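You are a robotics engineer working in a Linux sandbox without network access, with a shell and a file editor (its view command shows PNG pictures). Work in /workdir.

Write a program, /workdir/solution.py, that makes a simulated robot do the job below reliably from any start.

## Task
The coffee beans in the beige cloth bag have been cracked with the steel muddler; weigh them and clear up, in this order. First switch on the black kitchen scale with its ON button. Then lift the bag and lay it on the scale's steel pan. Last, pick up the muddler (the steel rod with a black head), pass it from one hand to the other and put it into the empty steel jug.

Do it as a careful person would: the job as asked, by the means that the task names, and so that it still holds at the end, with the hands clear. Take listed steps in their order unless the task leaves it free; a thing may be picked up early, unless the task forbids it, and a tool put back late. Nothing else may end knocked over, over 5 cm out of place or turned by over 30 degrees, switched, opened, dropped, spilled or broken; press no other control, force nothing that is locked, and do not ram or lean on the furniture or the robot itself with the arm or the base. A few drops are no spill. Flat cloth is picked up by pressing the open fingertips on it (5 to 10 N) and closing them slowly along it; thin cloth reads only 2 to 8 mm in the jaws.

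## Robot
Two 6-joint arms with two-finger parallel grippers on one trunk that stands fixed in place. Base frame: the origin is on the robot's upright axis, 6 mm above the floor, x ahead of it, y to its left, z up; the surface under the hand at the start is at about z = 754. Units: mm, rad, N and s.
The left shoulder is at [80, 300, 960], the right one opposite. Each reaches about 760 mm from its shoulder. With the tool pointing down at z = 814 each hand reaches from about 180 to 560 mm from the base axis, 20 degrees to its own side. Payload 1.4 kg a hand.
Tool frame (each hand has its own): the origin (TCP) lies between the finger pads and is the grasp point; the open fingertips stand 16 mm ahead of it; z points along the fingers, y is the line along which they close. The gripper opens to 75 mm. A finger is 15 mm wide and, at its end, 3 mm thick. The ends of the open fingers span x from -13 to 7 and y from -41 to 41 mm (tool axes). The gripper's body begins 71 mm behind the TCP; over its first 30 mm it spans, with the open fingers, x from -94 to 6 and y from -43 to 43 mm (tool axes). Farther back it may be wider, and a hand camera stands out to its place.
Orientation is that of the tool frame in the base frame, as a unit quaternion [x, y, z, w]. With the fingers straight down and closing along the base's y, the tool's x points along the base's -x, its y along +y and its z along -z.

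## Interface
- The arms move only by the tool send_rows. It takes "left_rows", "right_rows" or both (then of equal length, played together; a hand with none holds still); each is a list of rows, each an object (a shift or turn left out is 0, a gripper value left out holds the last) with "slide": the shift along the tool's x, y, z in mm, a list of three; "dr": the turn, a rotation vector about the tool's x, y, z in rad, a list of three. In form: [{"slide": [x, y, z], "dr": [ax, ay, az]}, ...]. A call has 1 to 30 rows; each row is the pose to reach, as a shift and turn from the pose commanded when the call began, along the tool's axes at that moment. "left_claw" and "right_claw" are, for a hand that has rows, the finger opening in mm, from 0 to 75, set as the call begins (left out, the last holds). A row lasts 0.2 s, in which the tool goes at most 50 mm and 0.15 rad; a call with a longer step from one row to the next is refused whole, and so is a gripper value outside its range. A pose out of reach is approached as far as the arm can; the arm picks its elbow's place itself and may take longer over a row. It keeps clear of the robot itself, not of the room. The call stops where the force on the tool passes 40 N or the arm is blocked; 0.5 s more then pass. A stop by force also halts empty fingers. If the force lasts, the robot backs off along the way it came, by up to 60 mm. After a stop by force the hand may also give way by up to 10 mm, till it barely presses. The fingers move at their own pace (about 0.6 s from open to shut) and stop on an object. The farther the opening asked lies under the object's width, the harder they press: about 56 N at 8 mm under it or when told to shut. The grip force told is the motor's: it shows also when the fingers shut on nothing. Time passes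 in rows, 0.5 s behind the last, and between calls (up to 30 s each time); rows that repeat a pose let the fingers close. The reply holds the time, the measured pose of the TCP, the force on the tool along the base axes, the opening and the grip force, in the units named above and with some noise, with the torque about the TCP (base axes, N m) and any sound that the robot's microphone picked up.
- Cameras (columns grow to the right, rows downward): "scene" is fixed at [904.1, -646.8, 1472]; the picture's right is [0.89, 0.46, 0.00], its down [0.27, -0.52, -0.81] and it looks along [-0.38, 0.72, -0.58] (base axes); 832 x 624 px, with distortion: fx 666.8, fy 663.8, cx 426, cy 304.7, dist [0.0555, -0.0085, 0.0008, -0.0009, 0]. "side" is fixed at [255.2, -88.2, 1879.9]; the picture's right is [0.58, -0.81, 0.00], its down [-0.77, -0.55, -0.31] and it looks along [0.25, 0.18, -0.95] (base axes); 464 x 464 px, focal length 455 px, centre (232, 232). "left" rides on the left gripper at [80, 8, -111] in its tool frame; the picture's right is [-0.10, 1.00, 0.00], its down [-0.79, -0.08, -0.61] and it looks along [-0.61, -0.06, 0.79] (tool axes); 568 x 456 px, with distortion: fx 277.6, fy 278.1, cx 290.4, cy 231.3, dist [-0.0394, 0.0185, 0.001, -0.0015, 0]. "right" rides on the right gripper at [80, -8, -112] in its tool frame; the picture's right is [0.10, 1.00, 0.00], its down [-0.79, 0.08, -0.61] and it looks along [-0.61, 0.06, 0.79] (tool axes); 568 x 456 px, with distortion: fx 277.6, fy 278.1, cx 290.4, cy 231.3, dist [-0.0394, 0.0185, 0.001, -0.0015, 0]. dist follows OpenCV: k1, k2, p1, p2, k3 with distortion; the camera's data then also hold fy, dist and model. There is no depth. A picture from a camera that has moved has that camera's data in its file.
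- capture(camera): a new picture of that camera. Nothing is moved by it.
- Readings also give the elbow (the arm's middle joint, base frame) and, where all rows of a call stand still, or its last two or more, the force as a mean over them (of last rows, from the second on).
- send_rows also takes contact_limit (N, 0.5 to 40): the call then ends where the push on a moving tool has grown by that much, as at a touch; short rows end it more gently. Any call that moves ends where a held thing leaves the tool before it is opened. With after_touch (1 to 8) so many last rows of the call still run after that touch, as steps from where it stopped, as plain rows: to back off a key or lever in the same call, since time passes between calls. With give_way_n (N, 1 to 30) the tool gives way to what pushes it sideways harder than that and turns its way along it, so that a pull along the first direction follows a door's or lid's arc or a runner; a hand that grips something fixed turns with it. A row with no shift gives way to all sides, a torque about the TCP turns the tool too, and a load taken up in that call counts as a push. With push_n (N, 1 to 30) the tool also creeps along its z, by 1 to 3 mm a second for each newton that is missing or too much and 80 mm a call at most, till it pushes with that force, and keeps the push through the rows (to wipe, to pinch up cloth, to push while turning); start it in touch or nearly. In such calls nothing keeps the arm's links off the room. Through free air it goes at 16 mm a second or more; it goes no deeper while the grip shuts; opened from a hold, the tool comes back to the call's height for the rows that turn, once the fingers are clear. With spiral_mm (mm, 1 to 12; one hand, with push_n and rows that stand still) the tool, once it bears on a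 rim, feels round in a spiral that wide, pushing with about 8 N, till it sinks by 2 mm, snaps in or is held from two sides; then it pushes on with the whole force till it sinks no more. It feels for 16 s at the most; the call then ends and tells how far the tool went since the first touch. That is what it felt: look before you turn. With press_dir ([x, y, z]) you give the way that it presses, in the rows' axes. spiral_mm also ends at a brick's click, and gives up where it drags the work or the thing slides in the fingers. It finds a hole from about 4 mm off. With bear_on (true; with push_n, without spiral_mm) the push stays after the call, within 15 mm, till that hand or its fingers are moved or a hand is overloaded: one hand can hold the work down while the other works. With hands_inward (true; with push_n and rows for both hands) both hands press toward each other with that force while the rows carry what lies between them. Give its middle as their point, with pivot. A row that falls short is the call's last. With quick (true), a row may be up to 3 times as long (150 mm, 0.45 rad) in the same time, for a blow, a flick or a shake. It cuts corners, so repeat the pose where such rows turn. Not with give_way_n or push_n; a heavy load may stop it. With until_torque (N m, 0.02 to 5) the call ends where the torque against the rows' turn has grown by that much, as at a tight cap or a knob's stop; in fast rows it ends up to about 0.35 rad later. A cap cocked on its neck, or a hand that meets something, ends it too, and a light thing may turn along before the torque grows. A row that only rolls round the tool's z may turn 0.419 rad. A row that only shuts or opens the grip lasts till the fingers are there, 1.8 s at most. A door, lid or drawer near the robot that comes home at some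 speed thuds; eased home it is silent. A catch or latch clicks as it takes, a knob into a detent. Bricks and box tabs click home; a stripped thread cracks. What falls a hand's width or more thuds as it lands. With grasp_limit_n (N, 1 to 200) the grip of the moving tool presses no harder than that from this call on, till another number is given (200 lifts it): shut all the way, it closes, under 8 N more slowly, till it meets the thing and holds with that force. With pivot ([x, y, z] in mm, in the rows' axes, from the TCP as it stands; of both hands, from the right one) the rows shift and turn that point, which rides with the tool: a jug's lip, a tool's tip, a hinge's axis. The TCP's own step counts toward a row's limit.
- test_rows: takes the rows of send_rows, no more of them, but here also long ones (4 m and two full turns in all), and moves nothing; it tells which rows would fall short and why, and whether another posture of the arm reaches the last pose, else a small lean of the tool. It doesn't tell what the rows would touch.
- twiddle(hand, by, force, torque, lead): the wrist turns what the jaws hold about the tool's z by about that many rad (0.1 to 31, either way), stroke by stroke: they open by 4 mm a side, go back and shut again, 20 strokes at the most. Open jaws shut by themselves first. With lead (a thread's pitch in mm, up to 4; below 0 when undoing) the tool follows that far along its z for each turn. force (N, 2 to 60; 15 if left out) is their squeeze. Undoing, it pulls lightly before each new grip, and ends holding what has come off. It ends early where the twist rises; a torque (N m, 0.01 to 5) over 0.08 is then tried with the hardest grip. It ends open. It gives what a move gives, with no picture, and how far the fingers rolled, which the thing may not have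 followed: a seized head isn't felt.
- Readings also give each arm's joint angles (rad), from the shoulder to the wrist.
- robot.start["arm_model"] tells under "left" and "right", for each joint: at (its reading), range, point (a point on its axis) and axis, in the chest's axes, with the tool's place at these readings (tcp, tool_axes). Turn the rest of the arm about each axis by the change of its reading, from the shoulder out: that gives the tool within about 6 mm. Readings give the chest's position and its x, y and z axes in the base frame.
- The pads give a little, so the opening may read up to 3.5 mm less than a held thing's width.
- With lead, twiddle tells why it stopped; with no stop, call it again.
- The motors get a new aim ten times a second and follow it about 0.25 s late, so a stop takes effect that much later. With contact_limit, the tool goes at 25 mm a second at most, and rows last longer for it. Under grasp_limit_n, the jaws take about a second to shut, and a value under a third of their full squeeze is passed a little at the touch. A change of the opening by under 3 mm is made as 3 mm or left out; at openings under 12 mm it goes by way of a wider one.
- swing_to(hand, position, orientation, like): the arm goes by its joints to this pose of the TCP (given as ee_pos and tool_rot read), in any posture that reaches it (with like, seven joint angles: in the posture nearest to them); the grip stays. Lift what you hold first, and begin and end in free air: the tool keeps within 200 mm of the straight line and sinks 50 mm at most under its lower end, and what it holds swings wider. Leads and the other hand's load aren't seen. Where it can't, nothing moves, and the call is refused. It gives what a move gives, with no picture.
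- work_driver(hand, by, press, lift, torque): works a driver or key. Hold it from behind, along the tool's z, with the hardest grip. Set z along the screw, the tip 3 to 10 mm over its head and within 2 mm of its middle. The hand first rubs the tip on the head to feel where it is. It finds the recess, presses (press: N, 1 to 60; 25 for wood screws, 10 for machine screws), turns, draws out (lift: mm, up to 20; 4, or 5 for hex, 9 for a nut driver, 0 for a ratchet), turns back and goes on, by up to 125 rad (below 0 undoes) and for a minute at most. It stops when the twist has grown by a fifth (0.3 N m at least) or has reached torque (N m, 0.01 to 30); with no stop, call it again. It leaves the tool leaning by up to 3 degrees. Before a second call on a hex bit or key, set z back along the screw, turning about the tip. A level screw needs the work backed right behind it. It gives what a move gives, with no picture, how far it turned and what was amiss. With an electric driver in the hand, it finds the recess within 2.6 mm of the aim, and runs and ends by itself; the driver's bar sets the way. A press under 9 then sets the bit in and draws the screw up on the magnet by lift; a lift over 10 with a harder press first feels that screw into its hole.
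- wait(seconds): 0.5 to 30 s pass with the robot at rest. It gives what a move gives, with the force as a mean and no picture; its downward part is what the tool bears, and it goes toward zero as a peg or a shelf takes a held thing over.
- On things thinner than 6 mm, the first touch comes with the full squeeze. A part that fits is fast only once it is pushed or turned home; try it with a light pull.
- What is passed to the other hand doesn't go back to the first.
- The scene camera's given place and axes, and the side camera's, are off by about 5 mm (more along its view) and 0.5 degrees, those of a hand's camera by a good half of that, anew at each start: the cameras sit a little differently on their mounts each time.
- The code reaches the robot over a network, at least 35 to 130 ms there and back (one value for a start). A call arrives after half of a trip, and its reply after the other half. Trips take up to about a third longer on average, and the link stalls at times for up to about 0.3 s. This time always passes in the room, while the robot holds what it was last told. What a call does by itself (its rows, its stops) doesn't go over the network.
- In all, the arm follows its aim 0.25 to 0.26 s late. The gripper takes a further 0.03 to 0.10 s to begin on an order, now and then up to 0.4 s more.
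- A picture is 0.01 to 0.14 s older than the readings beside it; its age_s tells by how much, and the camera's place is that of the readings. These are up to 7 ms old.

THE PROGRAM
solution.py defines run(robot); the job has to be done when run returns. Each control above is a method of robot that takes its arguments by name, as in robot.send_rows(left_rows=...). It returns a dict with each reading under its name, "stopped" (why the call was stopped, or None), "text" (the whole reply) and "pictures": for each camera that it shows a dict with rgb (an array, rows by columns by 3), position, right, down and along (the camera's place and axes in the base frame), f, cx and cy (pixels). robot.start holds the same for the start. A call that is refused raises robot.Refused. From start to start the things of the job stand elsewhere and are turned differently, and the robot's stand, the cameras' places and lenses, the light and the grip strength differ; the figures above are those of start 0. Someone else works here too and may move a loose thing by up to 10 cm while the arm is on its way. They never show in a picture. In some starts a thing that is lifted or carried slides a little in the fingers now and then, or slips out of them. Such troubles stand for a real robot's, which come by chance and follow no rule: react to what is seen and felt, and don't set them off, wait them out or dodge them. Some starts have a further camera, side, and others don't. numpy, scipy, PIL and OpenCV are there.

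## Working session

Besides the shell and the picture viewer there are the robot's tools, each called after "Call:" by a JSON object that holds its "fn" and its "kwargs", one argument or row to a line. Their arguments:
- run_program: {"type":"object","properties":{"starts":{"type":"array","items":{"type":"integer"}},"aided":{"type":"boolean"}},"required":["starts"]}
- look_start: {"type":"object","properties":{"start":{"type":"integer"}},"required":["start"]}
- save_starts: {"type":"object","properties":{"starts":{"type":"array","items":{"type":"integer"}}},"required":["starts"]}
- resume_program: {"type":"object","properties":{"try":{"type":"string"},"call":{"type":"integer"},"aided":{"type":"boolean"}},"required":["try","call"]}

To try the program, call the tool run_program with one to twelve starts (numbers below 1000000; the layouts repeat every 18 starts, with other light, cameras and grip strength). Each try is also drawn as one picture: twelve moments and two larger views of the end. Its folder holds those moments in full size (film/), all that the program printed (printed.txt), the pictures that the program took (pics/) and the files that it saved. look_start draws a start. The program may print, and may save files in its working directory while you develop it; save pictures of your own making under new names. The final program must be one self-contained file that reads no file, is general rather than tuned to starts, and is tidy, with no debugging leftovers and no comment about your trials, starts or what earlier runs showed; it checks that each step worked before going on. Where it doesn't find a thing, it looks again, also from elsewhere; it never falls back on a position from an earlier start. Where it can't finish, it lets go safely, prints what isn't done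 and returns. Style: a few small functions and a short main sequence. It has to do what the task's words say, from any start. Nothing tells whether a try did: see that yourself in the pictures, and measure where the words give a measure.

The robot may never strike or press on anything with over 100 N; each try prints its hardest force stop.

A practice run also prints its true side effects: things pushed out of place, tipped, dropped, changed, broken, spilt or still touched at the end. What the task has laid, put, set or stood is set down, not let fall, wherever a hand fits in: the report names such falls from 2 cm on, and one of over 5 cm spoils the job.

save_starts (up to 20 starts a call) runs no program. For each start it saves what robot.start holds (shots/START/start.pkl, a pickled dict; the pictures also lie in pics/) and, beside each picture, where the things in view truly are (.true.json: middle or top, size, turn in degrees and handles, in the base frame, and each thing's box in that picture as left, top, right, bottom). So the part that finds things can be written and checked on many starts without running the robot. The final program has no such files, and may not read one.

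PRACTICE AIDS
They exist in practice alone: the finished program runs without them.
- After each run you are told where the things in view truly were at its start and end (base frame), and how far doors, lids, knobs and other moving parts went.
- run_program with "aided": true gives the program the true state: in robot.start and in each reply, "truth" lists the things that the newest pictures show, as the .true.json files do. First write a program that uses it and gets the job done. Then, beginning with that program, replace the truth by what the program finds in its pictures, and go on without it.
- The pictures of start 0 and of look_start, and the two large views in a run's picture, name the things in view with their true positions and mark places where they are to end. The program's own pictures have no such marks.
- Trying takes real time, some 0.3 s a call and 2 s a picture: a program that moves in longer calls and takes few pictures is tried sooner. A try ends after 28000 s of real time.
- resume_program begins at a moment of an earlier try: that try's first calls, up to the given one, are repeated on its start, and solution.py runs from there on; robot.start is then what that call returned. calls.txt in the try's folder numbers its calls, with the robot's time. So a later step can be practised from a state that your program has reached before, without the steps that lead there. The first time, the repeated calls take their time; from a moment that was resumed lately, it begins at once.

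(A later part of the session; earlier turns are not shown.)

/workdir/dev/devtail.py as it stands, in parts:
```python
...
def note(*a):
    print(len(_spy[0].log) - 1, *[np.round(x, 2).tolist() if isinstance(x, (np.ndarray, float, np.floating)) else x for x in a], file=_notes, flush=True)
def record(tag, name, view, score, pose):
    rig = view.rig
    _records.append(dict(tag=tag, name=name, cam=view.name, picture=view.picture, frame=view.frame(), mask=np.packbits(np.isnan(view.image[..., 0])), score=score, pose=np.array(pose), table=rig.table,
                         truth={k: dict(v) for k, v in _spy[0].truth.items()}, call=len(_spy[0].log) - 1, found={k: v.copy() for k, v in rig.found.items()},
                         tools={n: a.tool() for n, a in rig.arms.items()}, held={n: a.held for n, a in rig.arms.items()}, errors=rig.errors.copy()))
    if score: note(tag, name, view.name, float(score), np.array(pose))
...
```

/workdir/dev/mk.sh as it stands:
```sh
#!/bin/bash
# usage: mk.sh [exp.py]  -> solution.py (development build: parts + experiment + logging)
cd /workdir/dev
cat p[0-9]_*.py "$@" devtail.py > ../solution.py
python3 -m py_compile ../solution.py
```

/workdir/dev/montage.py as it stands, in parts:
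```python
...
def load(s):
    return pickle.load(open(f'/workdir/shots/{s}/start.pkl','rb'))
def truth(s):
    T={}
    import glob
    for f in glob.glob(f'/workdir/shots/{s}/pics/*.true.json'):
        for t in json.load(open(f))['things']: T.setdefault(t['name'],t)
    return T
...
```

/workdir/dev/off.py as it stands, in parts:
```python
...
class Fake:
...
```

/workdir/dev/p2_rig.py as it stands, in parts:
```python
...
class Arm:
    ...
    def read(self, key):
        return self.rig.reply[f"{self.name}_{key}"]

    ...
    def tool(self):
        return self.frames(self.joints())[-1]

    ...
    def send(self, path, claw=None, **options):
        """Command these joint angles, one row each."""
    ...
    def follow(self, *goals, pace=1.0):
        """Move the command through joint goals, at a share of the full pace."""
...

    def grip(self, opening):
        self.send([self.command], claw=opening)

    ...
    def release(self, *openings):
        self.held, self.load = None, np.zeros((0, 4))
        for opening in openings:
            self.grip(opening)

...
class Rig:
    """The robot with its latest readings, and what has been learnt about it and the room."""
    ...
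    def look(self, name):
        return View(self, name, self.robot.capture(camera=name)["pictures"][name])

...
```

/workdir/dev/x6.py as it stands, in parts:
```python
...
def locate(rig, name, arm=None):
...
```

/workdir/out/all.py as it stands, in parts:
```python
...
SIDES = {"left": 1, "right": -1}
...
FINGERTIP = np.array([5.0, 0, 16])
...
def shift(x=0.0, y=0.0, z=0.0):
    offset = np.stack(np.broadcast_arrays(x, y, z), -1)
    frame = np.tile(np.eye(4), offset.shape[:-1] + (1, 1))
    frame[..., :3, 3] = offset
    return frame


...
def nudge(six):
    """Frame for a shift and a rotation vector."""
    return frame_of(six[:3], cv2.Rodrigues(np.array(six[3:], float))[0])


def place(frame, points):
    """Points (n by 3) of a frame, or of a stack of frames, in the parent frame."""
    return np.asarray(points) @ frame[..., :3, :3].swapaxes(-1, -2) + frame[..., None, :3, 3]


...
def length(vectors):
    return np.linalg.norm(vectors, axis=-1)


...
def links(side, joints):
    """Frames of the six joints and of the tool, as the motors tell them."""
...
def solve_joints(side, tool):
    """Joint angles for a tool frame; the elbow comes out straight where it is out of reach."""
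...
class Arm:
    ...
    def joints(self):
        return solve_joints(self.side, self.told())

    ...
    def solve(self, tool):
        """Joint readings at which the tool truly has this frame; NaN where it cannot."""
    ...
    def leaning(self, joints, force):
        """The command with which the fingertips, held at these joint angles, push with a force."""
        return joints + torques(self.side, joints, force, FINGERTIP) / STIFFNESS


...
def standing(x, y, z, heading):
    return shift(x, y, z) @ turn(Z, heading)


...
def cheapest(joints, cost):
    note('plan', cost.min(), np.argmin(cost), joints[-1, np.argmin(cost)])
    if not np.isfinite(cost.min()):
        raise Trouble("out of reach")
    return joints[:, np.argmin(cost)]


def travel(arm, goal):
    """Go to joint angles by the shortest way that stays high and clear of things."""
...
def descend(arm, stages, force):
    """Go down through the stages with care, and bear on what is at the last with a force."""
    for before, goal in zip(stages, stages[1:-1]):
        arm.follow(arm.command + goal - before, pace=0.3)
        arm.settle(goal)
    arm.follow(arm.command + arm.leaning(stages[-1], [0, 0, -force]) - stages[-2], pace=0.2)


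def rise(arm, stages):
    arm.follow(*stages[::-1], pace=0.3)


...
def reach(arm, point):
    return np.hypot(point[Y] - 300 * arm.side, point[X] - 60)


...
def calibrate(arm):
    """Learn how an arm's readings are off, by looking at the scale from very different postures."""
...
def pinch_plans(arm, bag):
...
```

```bash
cd /workdir/dev && cat > ev.py <<'E'
"""ev.py run -> when things moved (truth), with tool places"""
import sys,pickle,glob,numpy as np
for f in sorted(glob.glob('/workdir/runs/%s/log.pkl'%sys.argv[1])):
    log=pickle.load(open(f,'rb'))[0]; last={}; R=None; print(f.split('/')[-2])
    for i,(k,a,d) in enumerate(log):
        if 'left_ee_pos' in d: R=d
        if d.get('stopped'): print(' ',i,d['stopped'][:70])
        if 'sound' in d.get('text','') : print(' ',i,[l for l in d['text'].split('\n') if 'sound' in l])
        for t in d.get('truth',[]):
            if 'centre' not in t or t['name'] in('drawstring','carton cap'): continue
            c=np.array(t['centre']); p=last.get(t['name'])
            if p and np.linalg.norm(c-p[1])>5: print('  %d-%d t=%.0f %s %s->%s'%(p[0],i,R['clock'],t['name'],p[1].astype(int),c.astype(int)))
            last[t['name']]=(i,c)
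E
python3 ev.py 015_start6; grep -v ' fit \| plan \|measure' ../runs/015_start6/notes.txt | cut -c1-120;  grep 'pinch' ../runs/015_start*/notes.txt | cut -c9-120
```

```text
015_start6
  58-59 t=117 plastic tumbler [ 544 -857 1133]->[ 622 -795 1133]
  68-69 t=145 measuring jug [ 453 -698  824]->[ 443 -698  824]
  68-69 t=145 filter lid [ 459 -717  987]->[ 634 -618  784]
  68-71 t=149 coffee drip filter [ 459 -717  931]->[ 551 -517  818]
  68-71 t=149 filter plate [ 459 -717  887]->[ 490 -618  770]
  68-71 t=149 clear plastic cup [ 484 -598  815]->[ 384 -557  803]
  116-117 t=213 cloth bag [ 735 -389  799]->[ 693 -387  919]
  120-121 t=219 cloth bag [ 693 -387  920]->[ 318 -273  918]
  124-125 t=221 cloth bag [ 318 -272  918]->[ 318 -270  862]
  130-131 t=227 cloth bag [ 322 -272  864]->[ 327 -270  821]
  131-132 t=228 cloth bag [ 327 -270  821]->[ 325 -271  816]
  132-133 t=230 cloth bag [ 325 -271  816]->[ 329 -273  801]
  133-134 t=231 cloth bag [ 329 -273  801]->[ 344 -267  799]
  134-135 t=232 cloth bag [ 344 -267  799]->[ 359 -260  799]
  135-136 t=235 cloth bag [ 359 -260  799]->[ 353 -249  920]
  136-137 t=238 cloth bag [ 353 -249  920]->[ 365 -252  966]
  138-139 t=242 cloth bag [ 365 -252  966]->[ 221 -516  905]
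  138-139 t=242 clear plastic cup [ 384 -557  803]->[ 358 -603  803]
  140-141 t=246 cloth bag [ 222 -517  905]->[ 255 -448  781]
  140-141 t=246 steel muddler [ 180 -487  778]->[ 168 -496  778]
  140-141 t=246 clear plastic cup [ 357 -606  803]->[ 365 -602  803]
  160-161 t=275 cloth bag [ 254 -448  781]->[ 248 -452  782]
  160-161 t=275 steel muddler [ 168 -496  778]->[ 174 -491  778]
  161-162 t=279 steel muddler [ 174 -491  778]->[ 170 -500  893]
  162-163 t=286 steel muddler [ 170 -500  893]->[ 204 -454 1297]
  163-164 t=293 steel muddler [ 204 -454 1297]->[ 364 -178  998]
  164-165 t=295 steel muddler [ 364 -178  998]->[ 303 -133  921]
  174-175 t=306 steel muddler [ 303 -129  923]->[ 306 -139  913]
  175-176 t=307 steel muddler [ 306 -139  913]->[ 304 -149  901]
  176-177 t=307 steel muddler [ 304 -149  901]->[ 303 -153  897]
  182-183 t=313 steel muddler [ 298 -152  893]->[ 308 -149  891]
  185-186 t=326 steel muddler [ 309 -149  891]->[ 391  -71 1005]
  190-191 t=327 steel muddler [ 391  -71 1005]->[392 -69 979]
  191-192 t=328 steel muddler [392 -69 979]->[395 -72 991]
  193-194 t=330 steel muddler [397 -74 995]->[409 -88 978]
  194-195 t=331 steel muddler [409 -88 978]->[399 -79 955]
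  194-195 t=331 steel milk jug [426 -89 820]->[422 -75 820]
  200-201 t=338 steel muddler [400 -78 954]->[410 -88 890]
  201-202 t=339 steel muddler [410 -88 890]->[407 -85 875]
  206-207 t=343 steel muddler [411 -83 877]->[411 -84 882]
  207-208 t=345 steel muddler [411 -84 882]->[408 -81 875]
  210-211 t=347 steel muddler [408 -81 875]->[ 429 -115  872]
77 display 0.03
88 tip [[-1.98, -0.09, 0.41]]
91 display 0.79
116 pinch [[-14.34, 4.67, 12.79]] 6.1
138 display 0.84
138 off pan 4.42
161 pick [[-0.91, -0.0, 0.42, 65.13], [0.01, 1.0, 0.02, -6.57], [-0.42, 0.02, -0.91, 36.56]] 21.1
162 meet 0.52 2.94 [300.0, -140.0, 894.33] [244.66, -376.28] [0.03, 0.26, 0.97]
182 take [[-0.58, 0.81, -0.01, 116.6], [0.09, 0.06, -0.99, -7.84], [-0.81, -0.58, -0.11, 170.9]] 24.3
015_start2/notes.txt:111 pinch [[-5.13, 7.19, 12.74]] 5.9
015_start3/notes.txt:115 pinch [[-14.96, 10.32, 15.96]] 0.4
015_start4/notes.txt:111 pinch [[-11.04, 9.01, 13.07]] 6.5
015_start5/notes.txt:115 pinch [[-20.34, 10.58, 11.38]] 6.2
015_start6/notes.txt:116 pinch [[-14.34, 4.67, 12.79]] 6.1
015_start7/notes.txt:111 pinch [[-19.89, 9.76, 19.86]] 3.8
015_start8/notes.txt:102 pinch [[-6.34, 8.78, 14.15]] 5.9
015_start9/notes.txt:107 pinch [[-10.2, 5.48, 17.92]] 3.2
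```

View /workdir/runs/015_start6/film.png

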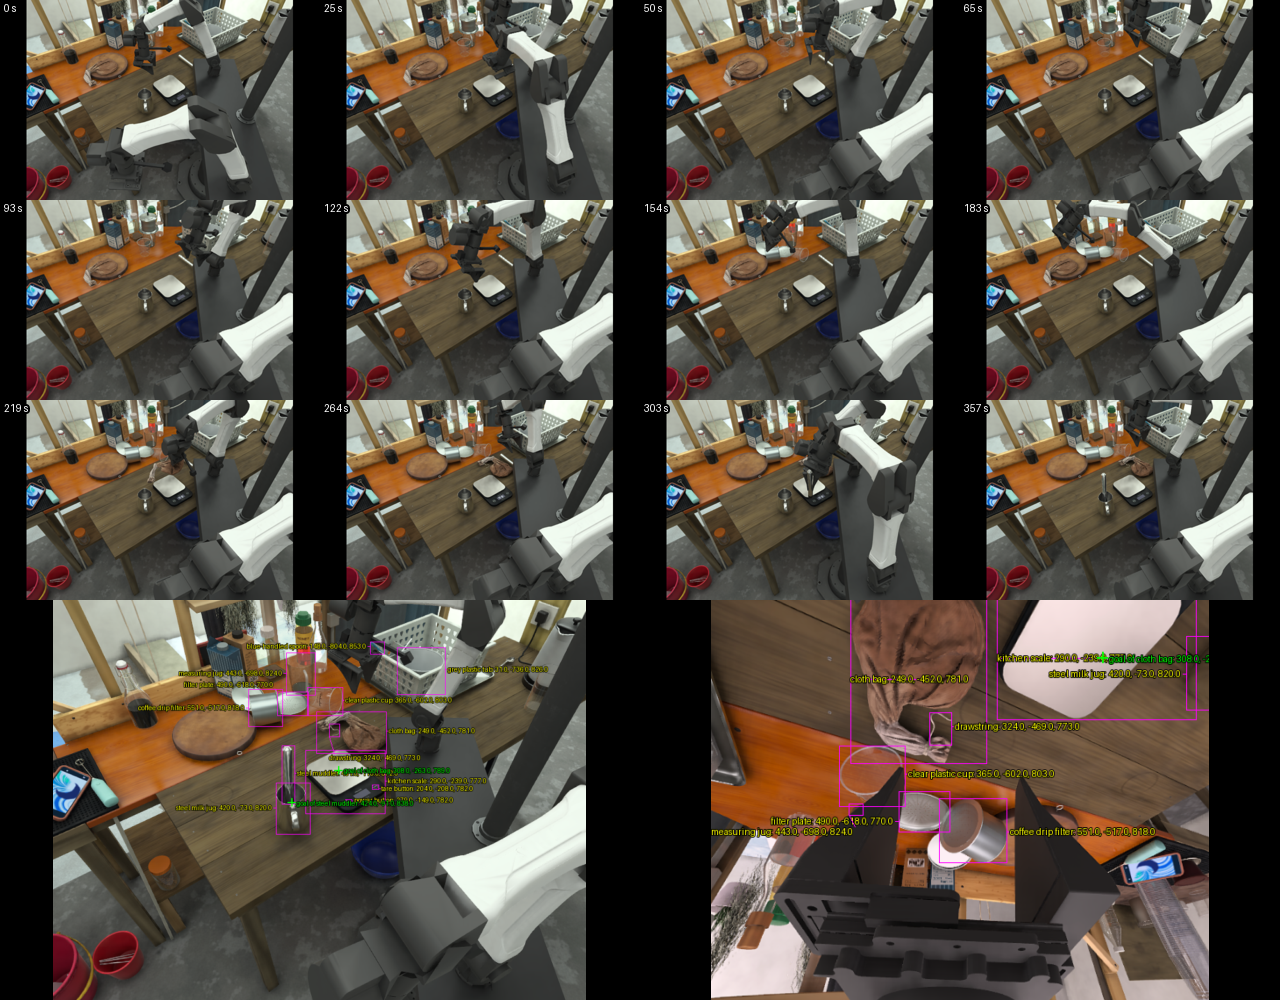

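```bash
cd /workdir/dev && cat > calls.py <<'E'
"""calls.py run a b thing -> calls with readings and truth;  pictures of the listed extra calls"""
import sys,pickle,glob,numpy as np,cv2
log=pickle.load(open(sorted(glob.glob('/workdir/runs/%s/log.pkl'%sys.argv[1]))[-1],'rb'))[0]; r=lambda x:np.round(x).astype(int).tolist()
for i in range(int(sys.argv[2]),int(sys.argv[3])):
    k,a,d=log[i]; t=[t for t in d.get('truth',[]) if sys.argv[4] in t['name']]; t=(r(t[0]['centre']),t[0].get('tilt',t[0].get('top_z'))) if t else ''
    if k=='send_rows':
        n='left' if 'left_rows' in a else 'right'; print(i,'%.1f'%d['clock'],n[0],len(a[n+'_rows']),a.get(n+'_claw',''),r(d[n+'_ee_pos']),'F',r(d[n+'_ft_force']),'gap',d['left_finger_gap'],d['right_finger_gap'],'grip',r(d[n+'_grip_force']),*t)
    else: print(i,a.get('camera',k),*t)
ims=[cv2.resize(list(log[int(i)][2]['pictures'].values())[0]['rgb'],(520,416),interpolation=cv2.INTER_AREA) for i in sys.argv[5:]]
if ims:
    while len(ims)%3: ims.append(ims[0]*0)
    cv2.imwrite('/workdir/out/z.png',np.vstack([np.hstack(ims[i:i+3]) for i in range(0,len(ims),3)])[...,::-1])
E
python3 calls.py 015_start6 131 137 bag; python3 calls.py 015_start6 169 197 muddler 118 138 122 174 175 190
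```

```text
131 227.0 r 5  [296, -239, 860] F [0, 1, 1] gap 75.0 0.0 grip 48 [327, -270, 821] 865.0
132 227.8 r 1  [293, -240, 854] F [0, 1, 1] gap 75.0 0.0 grip 48 [325, -271, 816] 858.0
133 229.5 r 5  [296, -239, 831] F [-2, 0, 6] gap 75.0 0.0 grip 48 [329, -273, 801] 833.0
134 230.6 r 1 35.0 [295, -244, 831] F [-1, 0, 5] gap 75.0 34.4 grip 0 [344, -267, 799] 822.0
135 231.6 r 1 70.0 [296, -245, 831] F [-2, -1, 5] gap 75.0 70.1 grip 0 [359, -260, 799] 823.0
136 235.2 r 15  [290, -243, 960] F [0, 0, -5] gap 75.0 70.5 grip 0 [353, -249, 920] 952.0
169 301.9 l 1  [272, -83, 1064] F [-2, 6, -3] gap 65.0 21.1 grip 0 [303, -129, 923] 9
170 302.7 l 1  [272, -82, 1064] F [-1, 0, 1] gap 65.0 21.1 grip 0 [303, -129, 923] 9
171 left [303, -129, 923] 9
172 right [303, -129, 923] 9
173 scene [303, -129, 923] 9
174 side [303, -129, 923] 9
175 305.8 l 9  [303, -104, 1015] F [-3, 4, 10] gap 64.8 21.1 grip 0 [306, -139, 913] 12
176 306.6 l 1  [310, -110, 1002] F [-4, 6, 12] gap 64.8 21.1 grip 0 [304, -149, 901] 15
177 307.4 l 1  [313, -112, 995] F [-6, 6, 15] gap 64.8 21.1 grip 0 [303, -153, 897] 17
178 308.2 l 1  [313, -112, 992] F [-6, 8, 13] gap 64.8 21.1 grip 0 [302, -155, 895] 18
179 309.1 l 1  [312, -113, 991] F [-6, 10, 12] gap 64.8 21.1 grip 0 [301, -156, 893] 18
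180 309.9 l 1  [312, -113, 991] F [-4, 6, 14] gap 64.8 21.1 grip 0 [301, -156, 893] 18
181 310.9 l 1  [312, -113, 991] F [-4, 5, 16] gap 65.0 21.1 grip 0 [301, -156, 893] 18
182 312.1 l 1 0.0 [314, -122, 991] F [-4, 3, 13] gap 24.3 21.1 grip 60 [298, -152, 893] 18
183 313.3 r 1 70.0 [304, -134, 890] F [0, 1, -3] gap 24.3 69.9 grip 0 [308, -149, 891] 20
184 315.7 r 9  [296, -181, 924] F [0, 1, -3] gap 24.3 69.9 grip 0 [309, -149, 891] 20
185 320.9 r 22  [244, -400, 998] F [2, 1, 2] gap 24.3 69.9 grip 0 [309, -149, 891] 21
186 325.5 l 19  [380, -77, 1107] F [-2, 2, -6] gap 24.3 69.9 grip 60 [391, -71, 1005] 10
187 left [391, -71, 1005] 10
188 scene [391, -71, 1005] 10
189 side [391, -71, 1005] 10
190 left [391, -71, 1005] 10
191 327.2 l 3  [380, -76, 1081] F [5, -6, 4] gap 24.3 69.9 grip 60 [392, -69, 979] 10
192 328.0 l 1  [381, -75, 1092] F [-3, 2, -6] gap 24.3 69.9 grip 60 [395, -72, 991] 11
193 328.9 l 1  [382, -77, 1096] F [-2, 3, -6] gap 24.3 69.9 grip 60 [397, -74, 995] 11
194 330.4 l 4  [388, -87, 1078] F [4, -4, 3] gap 24.3 69.9 grip 60 [409, -88, 978] 13
195 331.2 l 1  [381, -80, 1056] F [1, 1, 1] gap 24.3 69.9 grip 60 [399, -79, 955] 11
196 332.0 l 1  [382, -78, 1052] F [2, -2, 1] gap 24.3 69.9 grip 59 [398, -78, 952] 11Traceback (most recent call last):
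  File "/workdir/dev/calls.py", line 9, in <module>
    ims=[cv2.resize(list(log[int(i)][2]['pictures'].values())[0]['rgb'],(520,416),interpolation=cv2.INTER_AREA) for i in sys.argv[5:]]
                    ~~~~~~~~~~~~~~~~~~~~~~~~~~~~~~~~~~~~~~~~~^^^
IndexError: list index out of range
```

View /workdir/out/z.png

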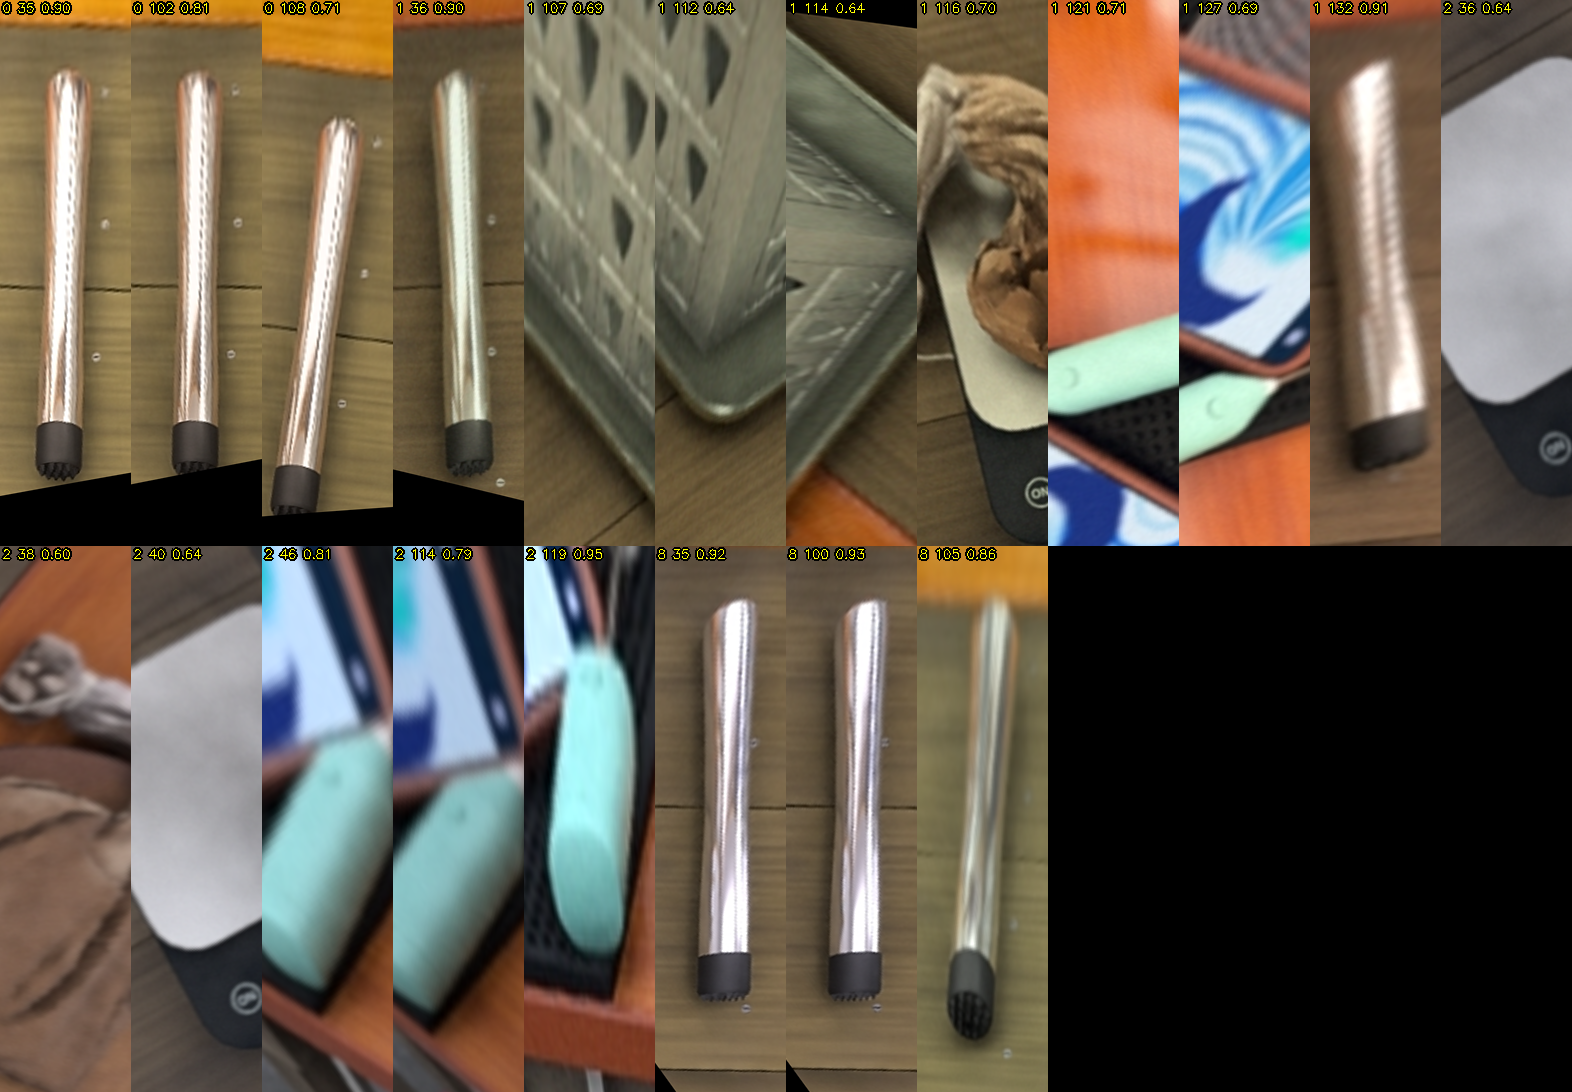

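```bash
cd /workdir/dev && python3 calls.py 015_start6 0 0 muddler 118 138 119 171 172 173
```

```text
(no output)
```

View /workdir/out/z.png

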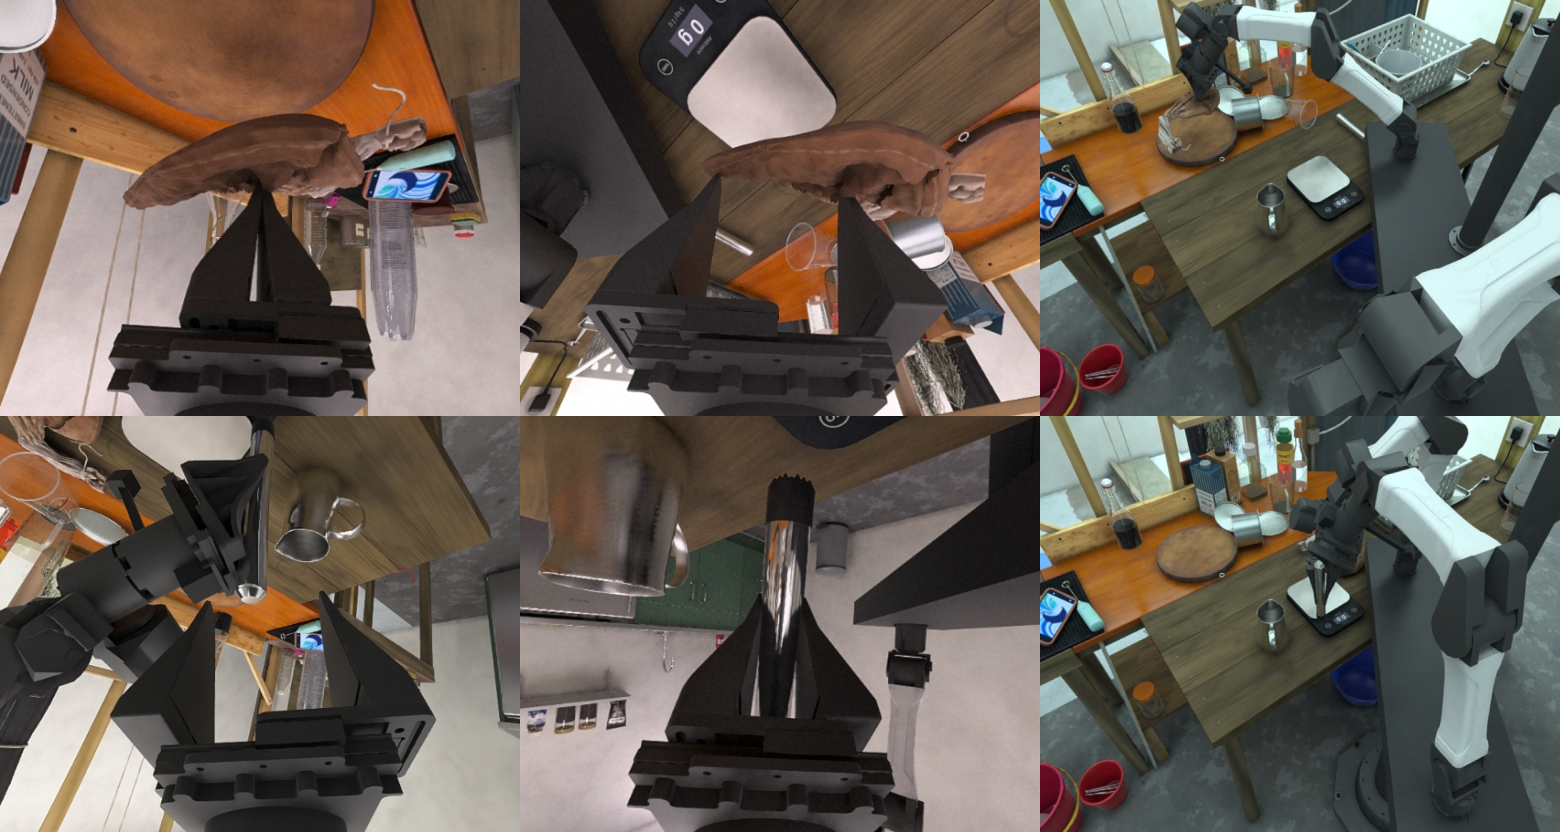

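```bash
cd /workdir/dev
python3 - <<'E'
s=open('p2_rig.py').read()
s=s.replace('''    def grip(self, opening):
        self.send([self.command], claw=opening)''','''    def grip(self, opening, force=200):
        self.send([self.command], claw=opening, grasp_limit_n=force)''')
open('p2_rig.py','w').write(s)
E
cat > x7.py <<'E'


def run(robot):
    rig = Rig(robot); T = robot.truth; locate(rig, 'scale'); c0 = np.array(T['cloth bag']['centre'])
    arm = min(rig.arms.values(), key=lambda arm: reach(arm, c0)); calibrate(arm); a = rig.found['scale'][3]
    home = np.r_[c0[:2] + 32 * np.array([np.sin(a), -np.cos(a)]), rig.table + 31, a]
    off = lambda: np.array(T['cloth bag']['centre']) - c0
    gap = lambda: (arm.read('finger_gap'), round(arm.read('grip_force')))
    for n, (limit, press, lay) in enumerate(TRIALS):
        if length(off()) > 70: break
        rig.found['bag'] = home + np.r_[off()[:2], 0, 0]; arm.grip(75); out = [limit, press, lay]
        try:
            stages = cheapest(*pinch_plans(arm, standing(*rig.found['bag']))); travel(arm, stages[0]); descend(arm, stages, press)
            loc = lambda: np.round(place(np.linalg.inv(standing(*rig.found['bag'])) @ arm.tool(), [FINGERTIP])[0])
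            out += ['tip', loc()]; arm.grip(0, limit); out += [loc()[2], gap()]; rise(arm, stages); out += ['up', off()[2], gap()]; record('lifted', 'bag', rig.look(arm.name), 0, [n])
            arm.follow(stages[0] + [.15, -.2, .3, -.1, 0, 0], stages[0], pace=.6); out += [gap()]
            stages = cheapest(*pinch_plans(arm, standing(*home))); descend(arm, stages, lay); b = off(); arm.release(35, 70); out += ['shift', off() - b]
            rise(arm, stages); out += ['left', off()[2]]; record('left', 'bag', rig.look(arm.name), 0, [n])
            for k in range(6):
                if off()[2] < 30: break
                out += ['SNAG']; descend(arm, stages, 8); arm.grip(45); arm.grip(75); rise(arm, stages)
        except Trouble as t:
            out += ['TROUBLE', str(t)[20:90]]; arm.grip(75); arm.follow(stages[0], pace=.4)
        note('cycle', *out)
TRIALS = [(l, 7, y) for y in (0, 6, 0, 6) for l in (12, 25, 200)]
E
./mk.sh x7.py
```

```text
(no output)
```

Call:
{"fn": "run_program", "kwargs": {
  "starts": [6,7,8],
  "aided": true
}}

```text
start 6: the program ran to its end; ended at 570 s after 394 calls; force stops 0; side effects: none; picture: runs/016_start6/film.png
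truly, at the start (base frame, mm): power button middle [279.0, -149.0, 782.0], slid to -0.0 (shut 0.0, open 1.0); cloth bag middle [734.0, -390.0, 796.0]; scale pan top [308.0, -263.0, 789.0], turned -142.0 degrees; steel muddler middle [180.0, -487.0, 778.0], turned -142.0 degrees; steel milk jug middle [426.0, -89.0, 820.0], turned 98.0 degrees; kitchen scale middle [290.0, -239.0, 777.0], turned -142.0 degrees; tare button middle [204.0, -208.0, 782.0], slid to -0.0 (shut 0.0, open 1.0); clear plastic cup middle [484.0, -598.0, 815.0], turned -122.0 degrees; round wooden board middle [705.0, -437.0, 778.0], turned -142.0 degrees; drawstring middle [742.0, -290.0, 773.0]; filter plate middle [459.0, -717.0, 887.0], turned -142.0 degrees; measuring jug middle [453.0, -698.0, 824.0], turned 108.0 degrees; coffee drip filter middle [459.0, -717.0, 931.0], turned -142.0 degrees; filter lid middle [459.0, -717.0, 987.0], turned -142.0 degrees
truly, at the end (base frame, mm): power button middle [279.0, -149.0, 782.0], slid to -0.0 (shut 0.0, open 1.0); cloth bag middle [741.0, -388.0, 801.0]; scale pan top [308.0, -263.0, 789.0], turned -142.0 degrees; steel muddler middle [180.0, -487.0, 778.0], turned -142.0 degrees; steel milk jug middle [426.0, -89.0, 820.0], turned 98.0 degrees; round wooden board middle [705.0, -437.0, 778.0], turned -142.0 degrees; drawstring middle [740.0, -291.0, 773.0]; carton cap middle [702.0, -683.0, 944.0], turned -122.0 degrees; wire clasp middle [945.0, -485.0, 920.0], turned to -0.0 degrees (shut 0.0, open 100.0); swing stopper middle [953.0, -496.0, 975.0], turned to 0.0 degrees (shut 0.0, open 110.0); clear plastic cup middle [484.0, -598.0, 815.0], turned -122.0 degrees; condensed milk carton middle [704.0, -684.0, 866.0], turned -122.0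 degrees; swing-top bottle middle [953.0, -496.0, 868.0], turned -142.0 degrees; carton cap middle [660.0, -738.0, 960.0], turned -124.0 degrees; milk carton middle [660.0, -738.0, 864.0], turned -124.0 degrees; filter lid middle [459.0, -717.0, 987.0], turned -142.0 degrees
truly, parts that move: power button slides from 0 (shut) to 1 (open) mm: -0 at the start, -0 to -0 on the way, -0 at the end; tare button slides from 0 (shut) to 1 (open) mm: -0 at the start, -0 to -0 on the way, -0 at the end; wire clasp turns from 0 (shut) to 100 (open) degrees: -0 at the start, -0 to -0 on the way, -0 at the end; swing stopper turns from 0 (shut) to 110 (open) degrees: 0 at the start, 0 to 0 on the way, 0 at the end; frother button slides from 0 (shut) to 1 (open) mm: -0 at the start, -0 to -0 on the way, -0 at the end

start 7: the program ran to its end; ended at 650 s after 440 calls; force stops 0; side effects: none; picture: runs/016_start7/film.png
truly, at the start (base frame, mm): power button middle [335.0, 29.0, 771.0], slid to -0.0 (shut 0.0, open 1.0); cloth bag middle [820.0, 204.0, 785.0]; scale pan top [440.0, -26.0, 778.0], turned -94.0 degrees; steel muddler middle [518.0, -272.0, 767.0], turned -94.0 degrees; steel milk jug middle [372.0, 179.0, 809.0], turned -20.0 degrees; tare button middle [329.0, -67.0, 771.0], slid to -0.0 (shut 0.0, open 1.0); kitchen scale middle [410.0, -24.0, 766.0], turned -94.0 degrees; grey plastic tub middle [603.0, -550.0, 815.0], turned -94.0 degrees; drawstring middle [751.0, 277.0, 762.0]; long steel spoon middle [709.0, -544.0, 822.0], turned -94.0 degrees; blue-handled spoon middle [732.0, -508.0, 842.0], turned 86.0 degrees; dish rack middle [640.0, -618.0, 827.0], turned -94.0 degrees; steel drain tray middle [641.0, -632.0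, 762.0], turned -94.0 degrees; green plastic spoon middle [761.0, -507.0, 831.0], turned 86.0 degrees
truly, at the end (base frame, mm): power button middle [335.0, 29.0, 771.0], slid to -0.0 (shut 0.0, open 1.0); cloth bag middle [865.0, 242.0, 790.0]; scale pan top [440.0, -26.0, 778.0], turned -94.0 degrees; steel muddler middle [518.0, -272.0, 767.0], turned -94.0 degrees; steel milk jug middle [372.0, 179.0, 809.0], turned -20.0 degrees; drawstring middle [789.0, 289.0, 766.0]; round wooden board middle [835.0, 150.0, 767.0], turned -94.0 degrees; wire clasp middle [1032.0, 295.0, 909.0], turned to -0.0 degrees (shut 0.0, open 100.0); swing stopper middle [1045.0, 295.0, 964.0], turned to 0.0 degrees (shut 0.0, open 110.0); swing-top bottle middle [1045.0, 295.0, 856.0], turned -94.0 degrees; carton cap middle [1015.0, -17.0, 933.0], turned -74.0 degrees; clear plastic cup middle [805.0, -121.0, 803.0], turned -74.0 degrees; condensed milk carton middle [1017.0, -16.0, 855.0], turned -74.0 degrees; milk frother middle [803.0, 517.0, 777.0], turned -71.0 degrees; carton cap middle [1027.0, -86.0, 949.0], turned -76.0 degrees; tall glass middle [251.0, -755.0, 829.0], turned -94.0 degrees
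truly, parts that move: power button slides from 0 (shut) to 1 (open) mm: -0 at the start, -0 to -0 on the way, -0 at the end; tare button slides from 0 (shut) to 1 (open) mm: -0 at the start, -0 to -0 on the way, -0 at the end; wire clasp turns from 0 (shut) to 100 (open) degrees: -0 at the start, -0 to -0 on the way, -0 at the end; swing stopper turns from 0 (shut) to 110 (open) degrees: 0 at the start, 0 to 0 on the way, 0 at the end; whisk turns from 0 (shut) to 360 (open) degrees: 0.1 at the start, 0.1 to 0.1 on the way, 0.1 at the end

start 8: the program ran to its end; ended at 477 s after 320 calls; force stops 0; side effects: none; picture: runs/016_start8/film.png
truly, at the start (base frame, mm): power button middle [188.0, 334.0, 782.0], slid to -0.0 (shut 0.0, open 1.0); cloth bag middle [408.0, 799.0, 795.0]; scale pan top [301.0, 368.0, 789.0], turned -49.0 degrees; steel muddler middle [530.0, 250.0, 777.0], turned -49.0 degrees; steel milk jug middle [78.0, 577.0, 820.0], turned -143.0 degrees; kitchen scale middle [278.0, 349.0, 777.0], turned -49.0 degrees; tare button middle [251.0, 261.0, 782.0], slid to -0.0 (shut 0.0, open 1.0); tall glass middle [681.0, -282.0, 840.0], turned -49.0 degrees; clear plastic cup middle [627.0, 559.0, 814.0], turned -29.0 degrees; filter plate middle [747.0, 540.0, 887.0], turned -49.0 degrees; measuring jug middle [729.0, 533.0, 824.0], turned -159.0 degrees; coffee drip filter middle [747.0, 540.0, 930.0], turned -49.0 degrees; filter lid middle [747.0, 540.0, 987.0], turned -49.0 degrees; grey plastic tub middle [786.0, 112.0, 826.0], turned -49.0 degrees
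truly, at the end (base frame, mm): cloth bag middle [413.0, 792.0, 804.0]; scale pan top [301.0, 368.0, 789.0], turned -49.0 degrees; steel muddler middle [530.0, 250.0, 777.0], turned -49.0 degrees; steel milk jug middle [78.0, 577.0, 820.0], turned -143.0 degrees; round wooden board middle [457.0, 772.0, 777.0], turned -49.0 degrees; drawstring middle [328.0, 803.0, 775.0]; wire clasp middle [494.0, 1014.0, 920.0], turned to -0.0 degrees (shut 0.0, open 100.0); swing stopper middle [504.0, 1023.0, 975.0], turned to 0.0 degrees (shut 0.0, open 110.0); carton cap middle [702.0, 781.0, 944.0], turned -29.0 degrees; swing-top bottle middle [504.0, 1023.0, 867.0], turned -49.0 degrees; condensed milk carton middle [703.0, 783.0, 866.0], turned -29.0 degrees; clear plastic cup middle [627.0, 559.0, 814.0], turned -29.0 degrees; carton cap middle [759.0, 741.0, 959.0], turned -31.0 degrees; milk carton middle [759.0, 741.0, 863.0], turned -31.0 degrees; milk frother middle [175.0, 1010.0, 788.0], turned -27.0 degrees; filter lid middle [747.0, 540.0, 987.0], turned -49.0 degrees
truly, parts that move: power button slides from 0 (shut) to 1 (open) mm: -0 at the start, -0 to -0 on the way, -0 at the end; tare button slides from 0 (shut) to 1 (open) mm: -0 at the start, -0 to -0 on the way, -0 at the end; swing stopper turns from 0 (shut) to 110 (open) degrees: 0 at the start, 0 to 0 on the way, 0 at the end; wire clasp turns from 0 (shut) to 100 (open) degrees: -0 at the start, -0 to -0 on the way, -0 at the end
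```

```bash
cd /workdir; for s in 6 7 8; do echo $s; grep cycle runs/016_start$s/notes.txt | cut -d' ' -f3- | sed 's/\.0\b//g; s/, /,/g'; done
```

```text
6
12 7 0 tip [-14,6,8] 9 (54.3,8) TROUBLE d: stopped in row 12 (right hand): the held thing left the tool; the c
25 7 0 tip [-14,2,9] 11 (26.8,14) TROUBLE d: stopped in row 17 (right hand): the held thing left the tool; the c
200 7 0 tip [-14,4,10] 14 (6.7,39) up 124 (3.2,20) (3.2,20) shift [1,-1,-3] left 5
12 7 6 tip [-11,6,10] 10 (42.8,5) TROUBLE d: stopped in row 9 (right hand): the held thing left the tool; the co
25 7 6 tip [-14,7,10] 12 (26,17) up 123 (4.2,21) (4.2,21) shift [0,1,-3] left 4
200 7 6 tip [-16,6,13] 15 (5.9,42) up 126 (0.9,61) (0.9,60) shift [2,0,-5] left 5
12 7 0 tip [-15,6,12] 12 (37.2,8) up 117 (27,8) (27,8) shift [0,0,-1] left 5
25 7 0 tip [-12,6,10] 11 (25.8,17) up 122 (3.6,22) (3.6,21) shift [7,26,-3] left 5
200 7 0 tip [-10,8,14] 17 (0.8,60) up 130 (0.4,60) (0.4,60) shift [6,-3,-9] left 5
12 7 6 tip [-9,7,12] 13 (57.4,8) TROUBLE d: stopped in row 14 (right hand): the held thing left the tool; the c
25 7 6 tip [-14,5,13] 17 (34.8,16) TROUBLE d: stopped in row 11 (right hand): the held thing left the tool; the c
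200 7 6 tip [-16,3,12] 16 (1.3,60) up 135 (1.1,60) (1.1,60) shift [3,-7,-12] left 5
7
12 7 0 tip [-23,12,8] 7 (51.7,8) TROUBLE : stopped in row 20 (left hand): the held thing left the tool; the com
25 7 0 tip [-18,10,5] 6 (31.2,15) up 134 (24.7,21) (24.7,20) shift [1,0,-16] left 4
200 7 0 tip [-25,10,3] 5 (9.9,55) up 134 (9.9,55) (9.9,55) shift [7,1,-7] left 5
12 7 6 tip [-24,11,4] 3 (41,7) up 134 (30,8) (30,8) shift [1,2,-2] left 5
25 7 6 tip [-28,12,1] 2 (21.7,16) up 138 (14.8,22) (14.8,21) shift [6,12,-4] left 5
200 7 6 tip [-24,11,2] 3 (9.9,49) up 138 (9.9,49) (9.9,49) shift [3,9,-4] left 5
12 7 0 tip [-21,11,3] 3 (37.6,8) up 133 (29.3,8) (29.3,8) shift [4,0,-8] left 5
25 7 0 tip [-31,13,3] 2 (18.6,16) up 140 (13.3,21) (12.9,22) shift [4,5,-20] left 5
200 7 0 tip [-39,13,-4] -4 (0,44) up 5 (0,43) (0,44) shift [11,17,0] left 5
12 7 6 tip [-59,12,-3] -3 (0.8,0) up 5 (0.8,0) (0.8,0) shift [0,0,0] left 5
25 7 6 tip [-63,13,-4] -3 (0,13) up 5 (0,13) (0,13) shift [0,0,0] left 5
200 7 6 tip [-65,11,-3] -3 (0,38) up 5 (0,39) (0,39) shift [0,0,0] left 5
8
12 7 0 tip [-15,8,12] 12 (48.4,7) TROUBLE : stopped in row 10 (left hand): the held thing left the tool; the com
25 7 0 tip [-15,8,10] 11 (28.6,15) TROUBLE : stopped in row 19 (left hand): the held thing left the tool; the com
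200 7 0 tip [-11,8,12] 17 (5.2,37) up 146 (5,37) (4.9,36) shift [0,3,-10] left 9
12 7 6 tip [-9,9,10] 12 (42.5,8) TROUBLE : stopped in row 12 (left hand): the held thing left the tool; the com
25 7 6 tip [-12,8,12] 13 (27.7,17) TROUBLE : stopped in row 12 (left hand): the held thing left the tool; the com
200 7 6 tip [-12,7,12] 16 (7.2,42) up 146 (6.8,40) (6.8,40) shift [2,1,-9] left 9
12 7 0 tip [-12,9,14] 14 (49.9,8) TROUBLE : stopped in row 8 (left hand): the held thing left the tool; the comm
25 7 0 tip [-12,8,12] 13 (40.7,15) TROUBLE : stopped in row 13 (left hand): the held thing left the tool; the com
200 7 0 tip [-13,9,12] 16 (6.1,45) up 147 (5.9,44) (5.9,44) shift [0,5,-11] left 9
12 7 6 tip [-13,8,13] 13 (35.8,8) TROUBLE : stopped in row 11 (left hand): the held thing left the tool; the com
25 7 6 tip [-11,9,10] 12 (35.3,8) TROUBLE : stopped in row 13 (left hand): the held thing left the tool; the com
200 7 6 tip [-11,8,11] 14 (8.6,39) up 146 (8.5,38) (8.5,38) shift [3,0,-9] left 9
```

```bash
cd /workdir/dev
cat > xr.py <<'E'


def resumed(robot, run, call):
    log, recs = _pickle.load(open(f'/workdir/runs/{run}/log.pkl', 'rb')); now = robot.start; robot.start = log[0][2]; rig = Rig(robot); rig.reply = now
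    r = [r for r in recs if r['call'] <= call][-1]; rig.errors = r['errors']; rig.found = r['found']
    for arm in rig.arms.values():
        T = links(arm.side, arm.command)[-1]
        for k, a, d in log[1:call + 1]:
            if arm.name + '_rows' in a: row = a[arm.name + '_rows'][-1]; T = T @ nudge(np.r_[row['slide'], row['dr']])
        arm.command = solve_joints(arm.side, T)
    return rig
E
python3 - <<'E'
import pickle,numpy as np
from off import *
log,recs=pickle.load(open('/workdir/runs/015_start6/log.pkl','rb'))
r=[r for r in recs if r['call']<=133][-1]
rig=Rig(Fake(log[0][2])); arm=rig.arms['right']; T=links(-1,arm.command)[-1]
for k,a,d in log[1:134]:
    if 'right_rows' in a: row=a['right_rows'][-1]; T=T@nudge(np.r_[row['slide'],row['dr']])
print([ (i,d['right_finger_gap'],d['right_grip_force']) for i,(k,a,d) in enumerate(log) if 115<=i<=126 and k=='send_rows'], np.degrees(np.arcsin(-T[2,2])))
open('x8.py','w').write('''

def run(robot):
    robot.start = dict(robot.start, pictures={n: robot.capture(camera=n)['pictures'][n] for n in SIDES})
    rig = Rig(robot); rig.errors = np.array(%s); arm = rig.arms['right']; arm.command = np.array(%s); T = arm.tool(); q = arm.joints()
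    def tell(t): note(t, robot.truth['cloth bag']['centre'], arm.read('finger_gap'), arm.read('ft_force'))
    def up(t):
        arm.follow(q, arm.solve(shift(z=60) @ T), pace=.3); tell(t); return robot.truth['cloth bag']['centre'][2] < 815
    def down(f): arm.follow(q, arm.leaning(q, [0, 0, -f]), pace=.25)
'''%(np.round(r['errors'],5).tolist(),solve_joints(-1,T).tolist()))
E
cp x8.py x8a.py; cat >> x8a.py <<'E'
    arm.grip(35); arm.grip(70); tell('open')
    if up('plain'): return
    down(8); arm.grip(45); tell('45'); arm.grip(75); tell('75')
    if up('knead'): return
    down(8); arm.follow(arm.command + [0, 0, 0, 0, 0, .5], arm.command - [0, 0, 0, 0, 0, .5], arm.command)
    if up('twist'): return
    for h in (25, 50):
        a, b = arm.solve(np.array([shift(z=15) @ T, shift(z=15 + h) @ T])); arm.follow(a); arm.send([b, a] * 5, quick=True)
        if up('shake %d' % h): return
    for k in range(4):
        robot.wait(seconds=3); tell('wait')
E
./mk.sh x8a.py
```

```text
[(115, 74.9, 0.0), (116, 6.1, 18.7), (117, 0.0, 58.1), (121, 0.0, 47.4), (125, 0.0, 47.7), (126, 0.0, 47.5)] 47.137436915575805
```

Call:
{"fn": "resume_program", "kwargs": {
  "try": "015_start6",
  "call": 133,
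  "aided": true
}}

```text
start 6: the program ran to its end; ended at 242 s after 9 calls; force stops 0; side effects: plastic cup tipped; phin tipped; phin lid was pushed out of place; plastic cup was pushed out of place; phin was pushed out of place; phin plate was pushed out of place; picture: runs/017_start6/film.png
truly, at the start (base frame, mm): power button middle [279.0, -149.0, 782.0], slid to -0.0 (shut 0.0, open 1.0); cloth bag middle [734.0, -390.0, 796.0]; scale pan top [308.0, -263.0, 789.0], turned -142.0 degrees; steel muddler middle [180.0, -487.0, 778.0], turned -142.0 degrees; steel milk jug middle [426.0, -89.0, 820.0], turned 98.0 degrees; kitchen scale middle [290.0, -239.0, 777.0], turned -142.0 degrees; tare button middle [204.0, -208.0, 782.0], slid to -0.0 (shut 0.0, open 1.0); clear plastic cup middle [484.0, -598.0, 815.0], turned -122.0 degrees; round wooden board middle [705.0, -437.0, 778.0], turned -142.0 degrees; drawstring middle [742.0, -290.0, 773.0]; filter plate middle [459.0, -717.0, 887.0], turned -142.0 degrees; measuring jug middle [453.0, -698.0, 824.0], turned 108.0 degrees; coffee drip filter middle [459.0, -717.0, 931.0], turned -142.0 degrees; filter lid middle [459.0, -717.0, 987.0], turned -142.0 degrees
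truly, at the end (base frame, mm): power button middle [279.0, -149.0, 782.0], slid to -0.0 (shut 0.0, open 1.0); cloth bag middle [367.0, -240.0, 798.0]; scale pan top [308.0, -263.0, 789.0], turned -142.0 degrees; steel muddler middle [180.0, -487.0, 778.0], turned -142.0 degrees; steel milk jug middle [426.0, -89.0, 820.0], turned 98.0 degrees; kitchen scale middle [290.0, -239.0, 777.0], turned -142.0 degrees; tare button middle [204.0, -208.0, 782.0], slid to -0.0 (shut 0.0, open 1.0); drawstring middle [437.0, -163.0, 770.0]; clear plastic cup middle [384.0, -557.0, 803.0], turned -134.0 degrees; coffee drip filter middle [551.0, -517.0, 818.0], turned 106.0 degrees; filter plate middle [490.0, -618.0, 770.0], turned -177.0 degrees
truly, parts that move: power button slides from 0 (shut) to 1 (open) mm: -0 at the start, -0 to 1.2 on the way, -0 at the end; tare button slides from 0 (shut) to 1 (open) mm: -0 at the start, -0 to -0 on the way, -0 at the end; wire clasp turns from 0 (shut) to 100 (open) degrees: -0 at the start, -0 to -0 on the way, -0 at the end; swing stopper turns from 0 (shut) to 110 (open) degrees: 0 at the start, 0 to 0 on the way, 0 at the end
```

```bash
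cd /workdir; cat $(ls -d runs/* | tail -1)/notes.txt
```

```text
4 open [357.0, -262.0, 799.0] 70.1 [-2.0, -1.9, 6.2]
5 plain [356.0, -250.0, 848.0] 70.5 [0.0, 0.2, -4.8]
7 45 [360.0, -249.0, 800.0] 45.6 [1.5, 1.9, 5.9]
8 75 [367.0, -238.0, 799.0] 74.7 [-0.2, -0.6, 4.8]
9 knead [367.0, -240.0, 798.0] 74.7 [-0.9, 1.2, -3.1]
```

```bash
cd /workdir/dev && cp x8.py x8a.py; cat >> x8a.py <<'E'
    arm.follow(arm.leaning(arm.command, [0, 0, -7]), pace=.2); tell('pressed'); note(place(arm.tool(), [FINGERTIP]) - [0, 0, rig.table + 24]); arm.grip(40); tell('40'); arm.grip(75); tell('open')
    if up('plain'): return
    for k in range(3):
        down(8); arm.grip(45); tell('45'); arm.grip(75); tell('75')
        if up('knead'): return
E
./mk.sh x8a.py
```

```text
(no output)
```

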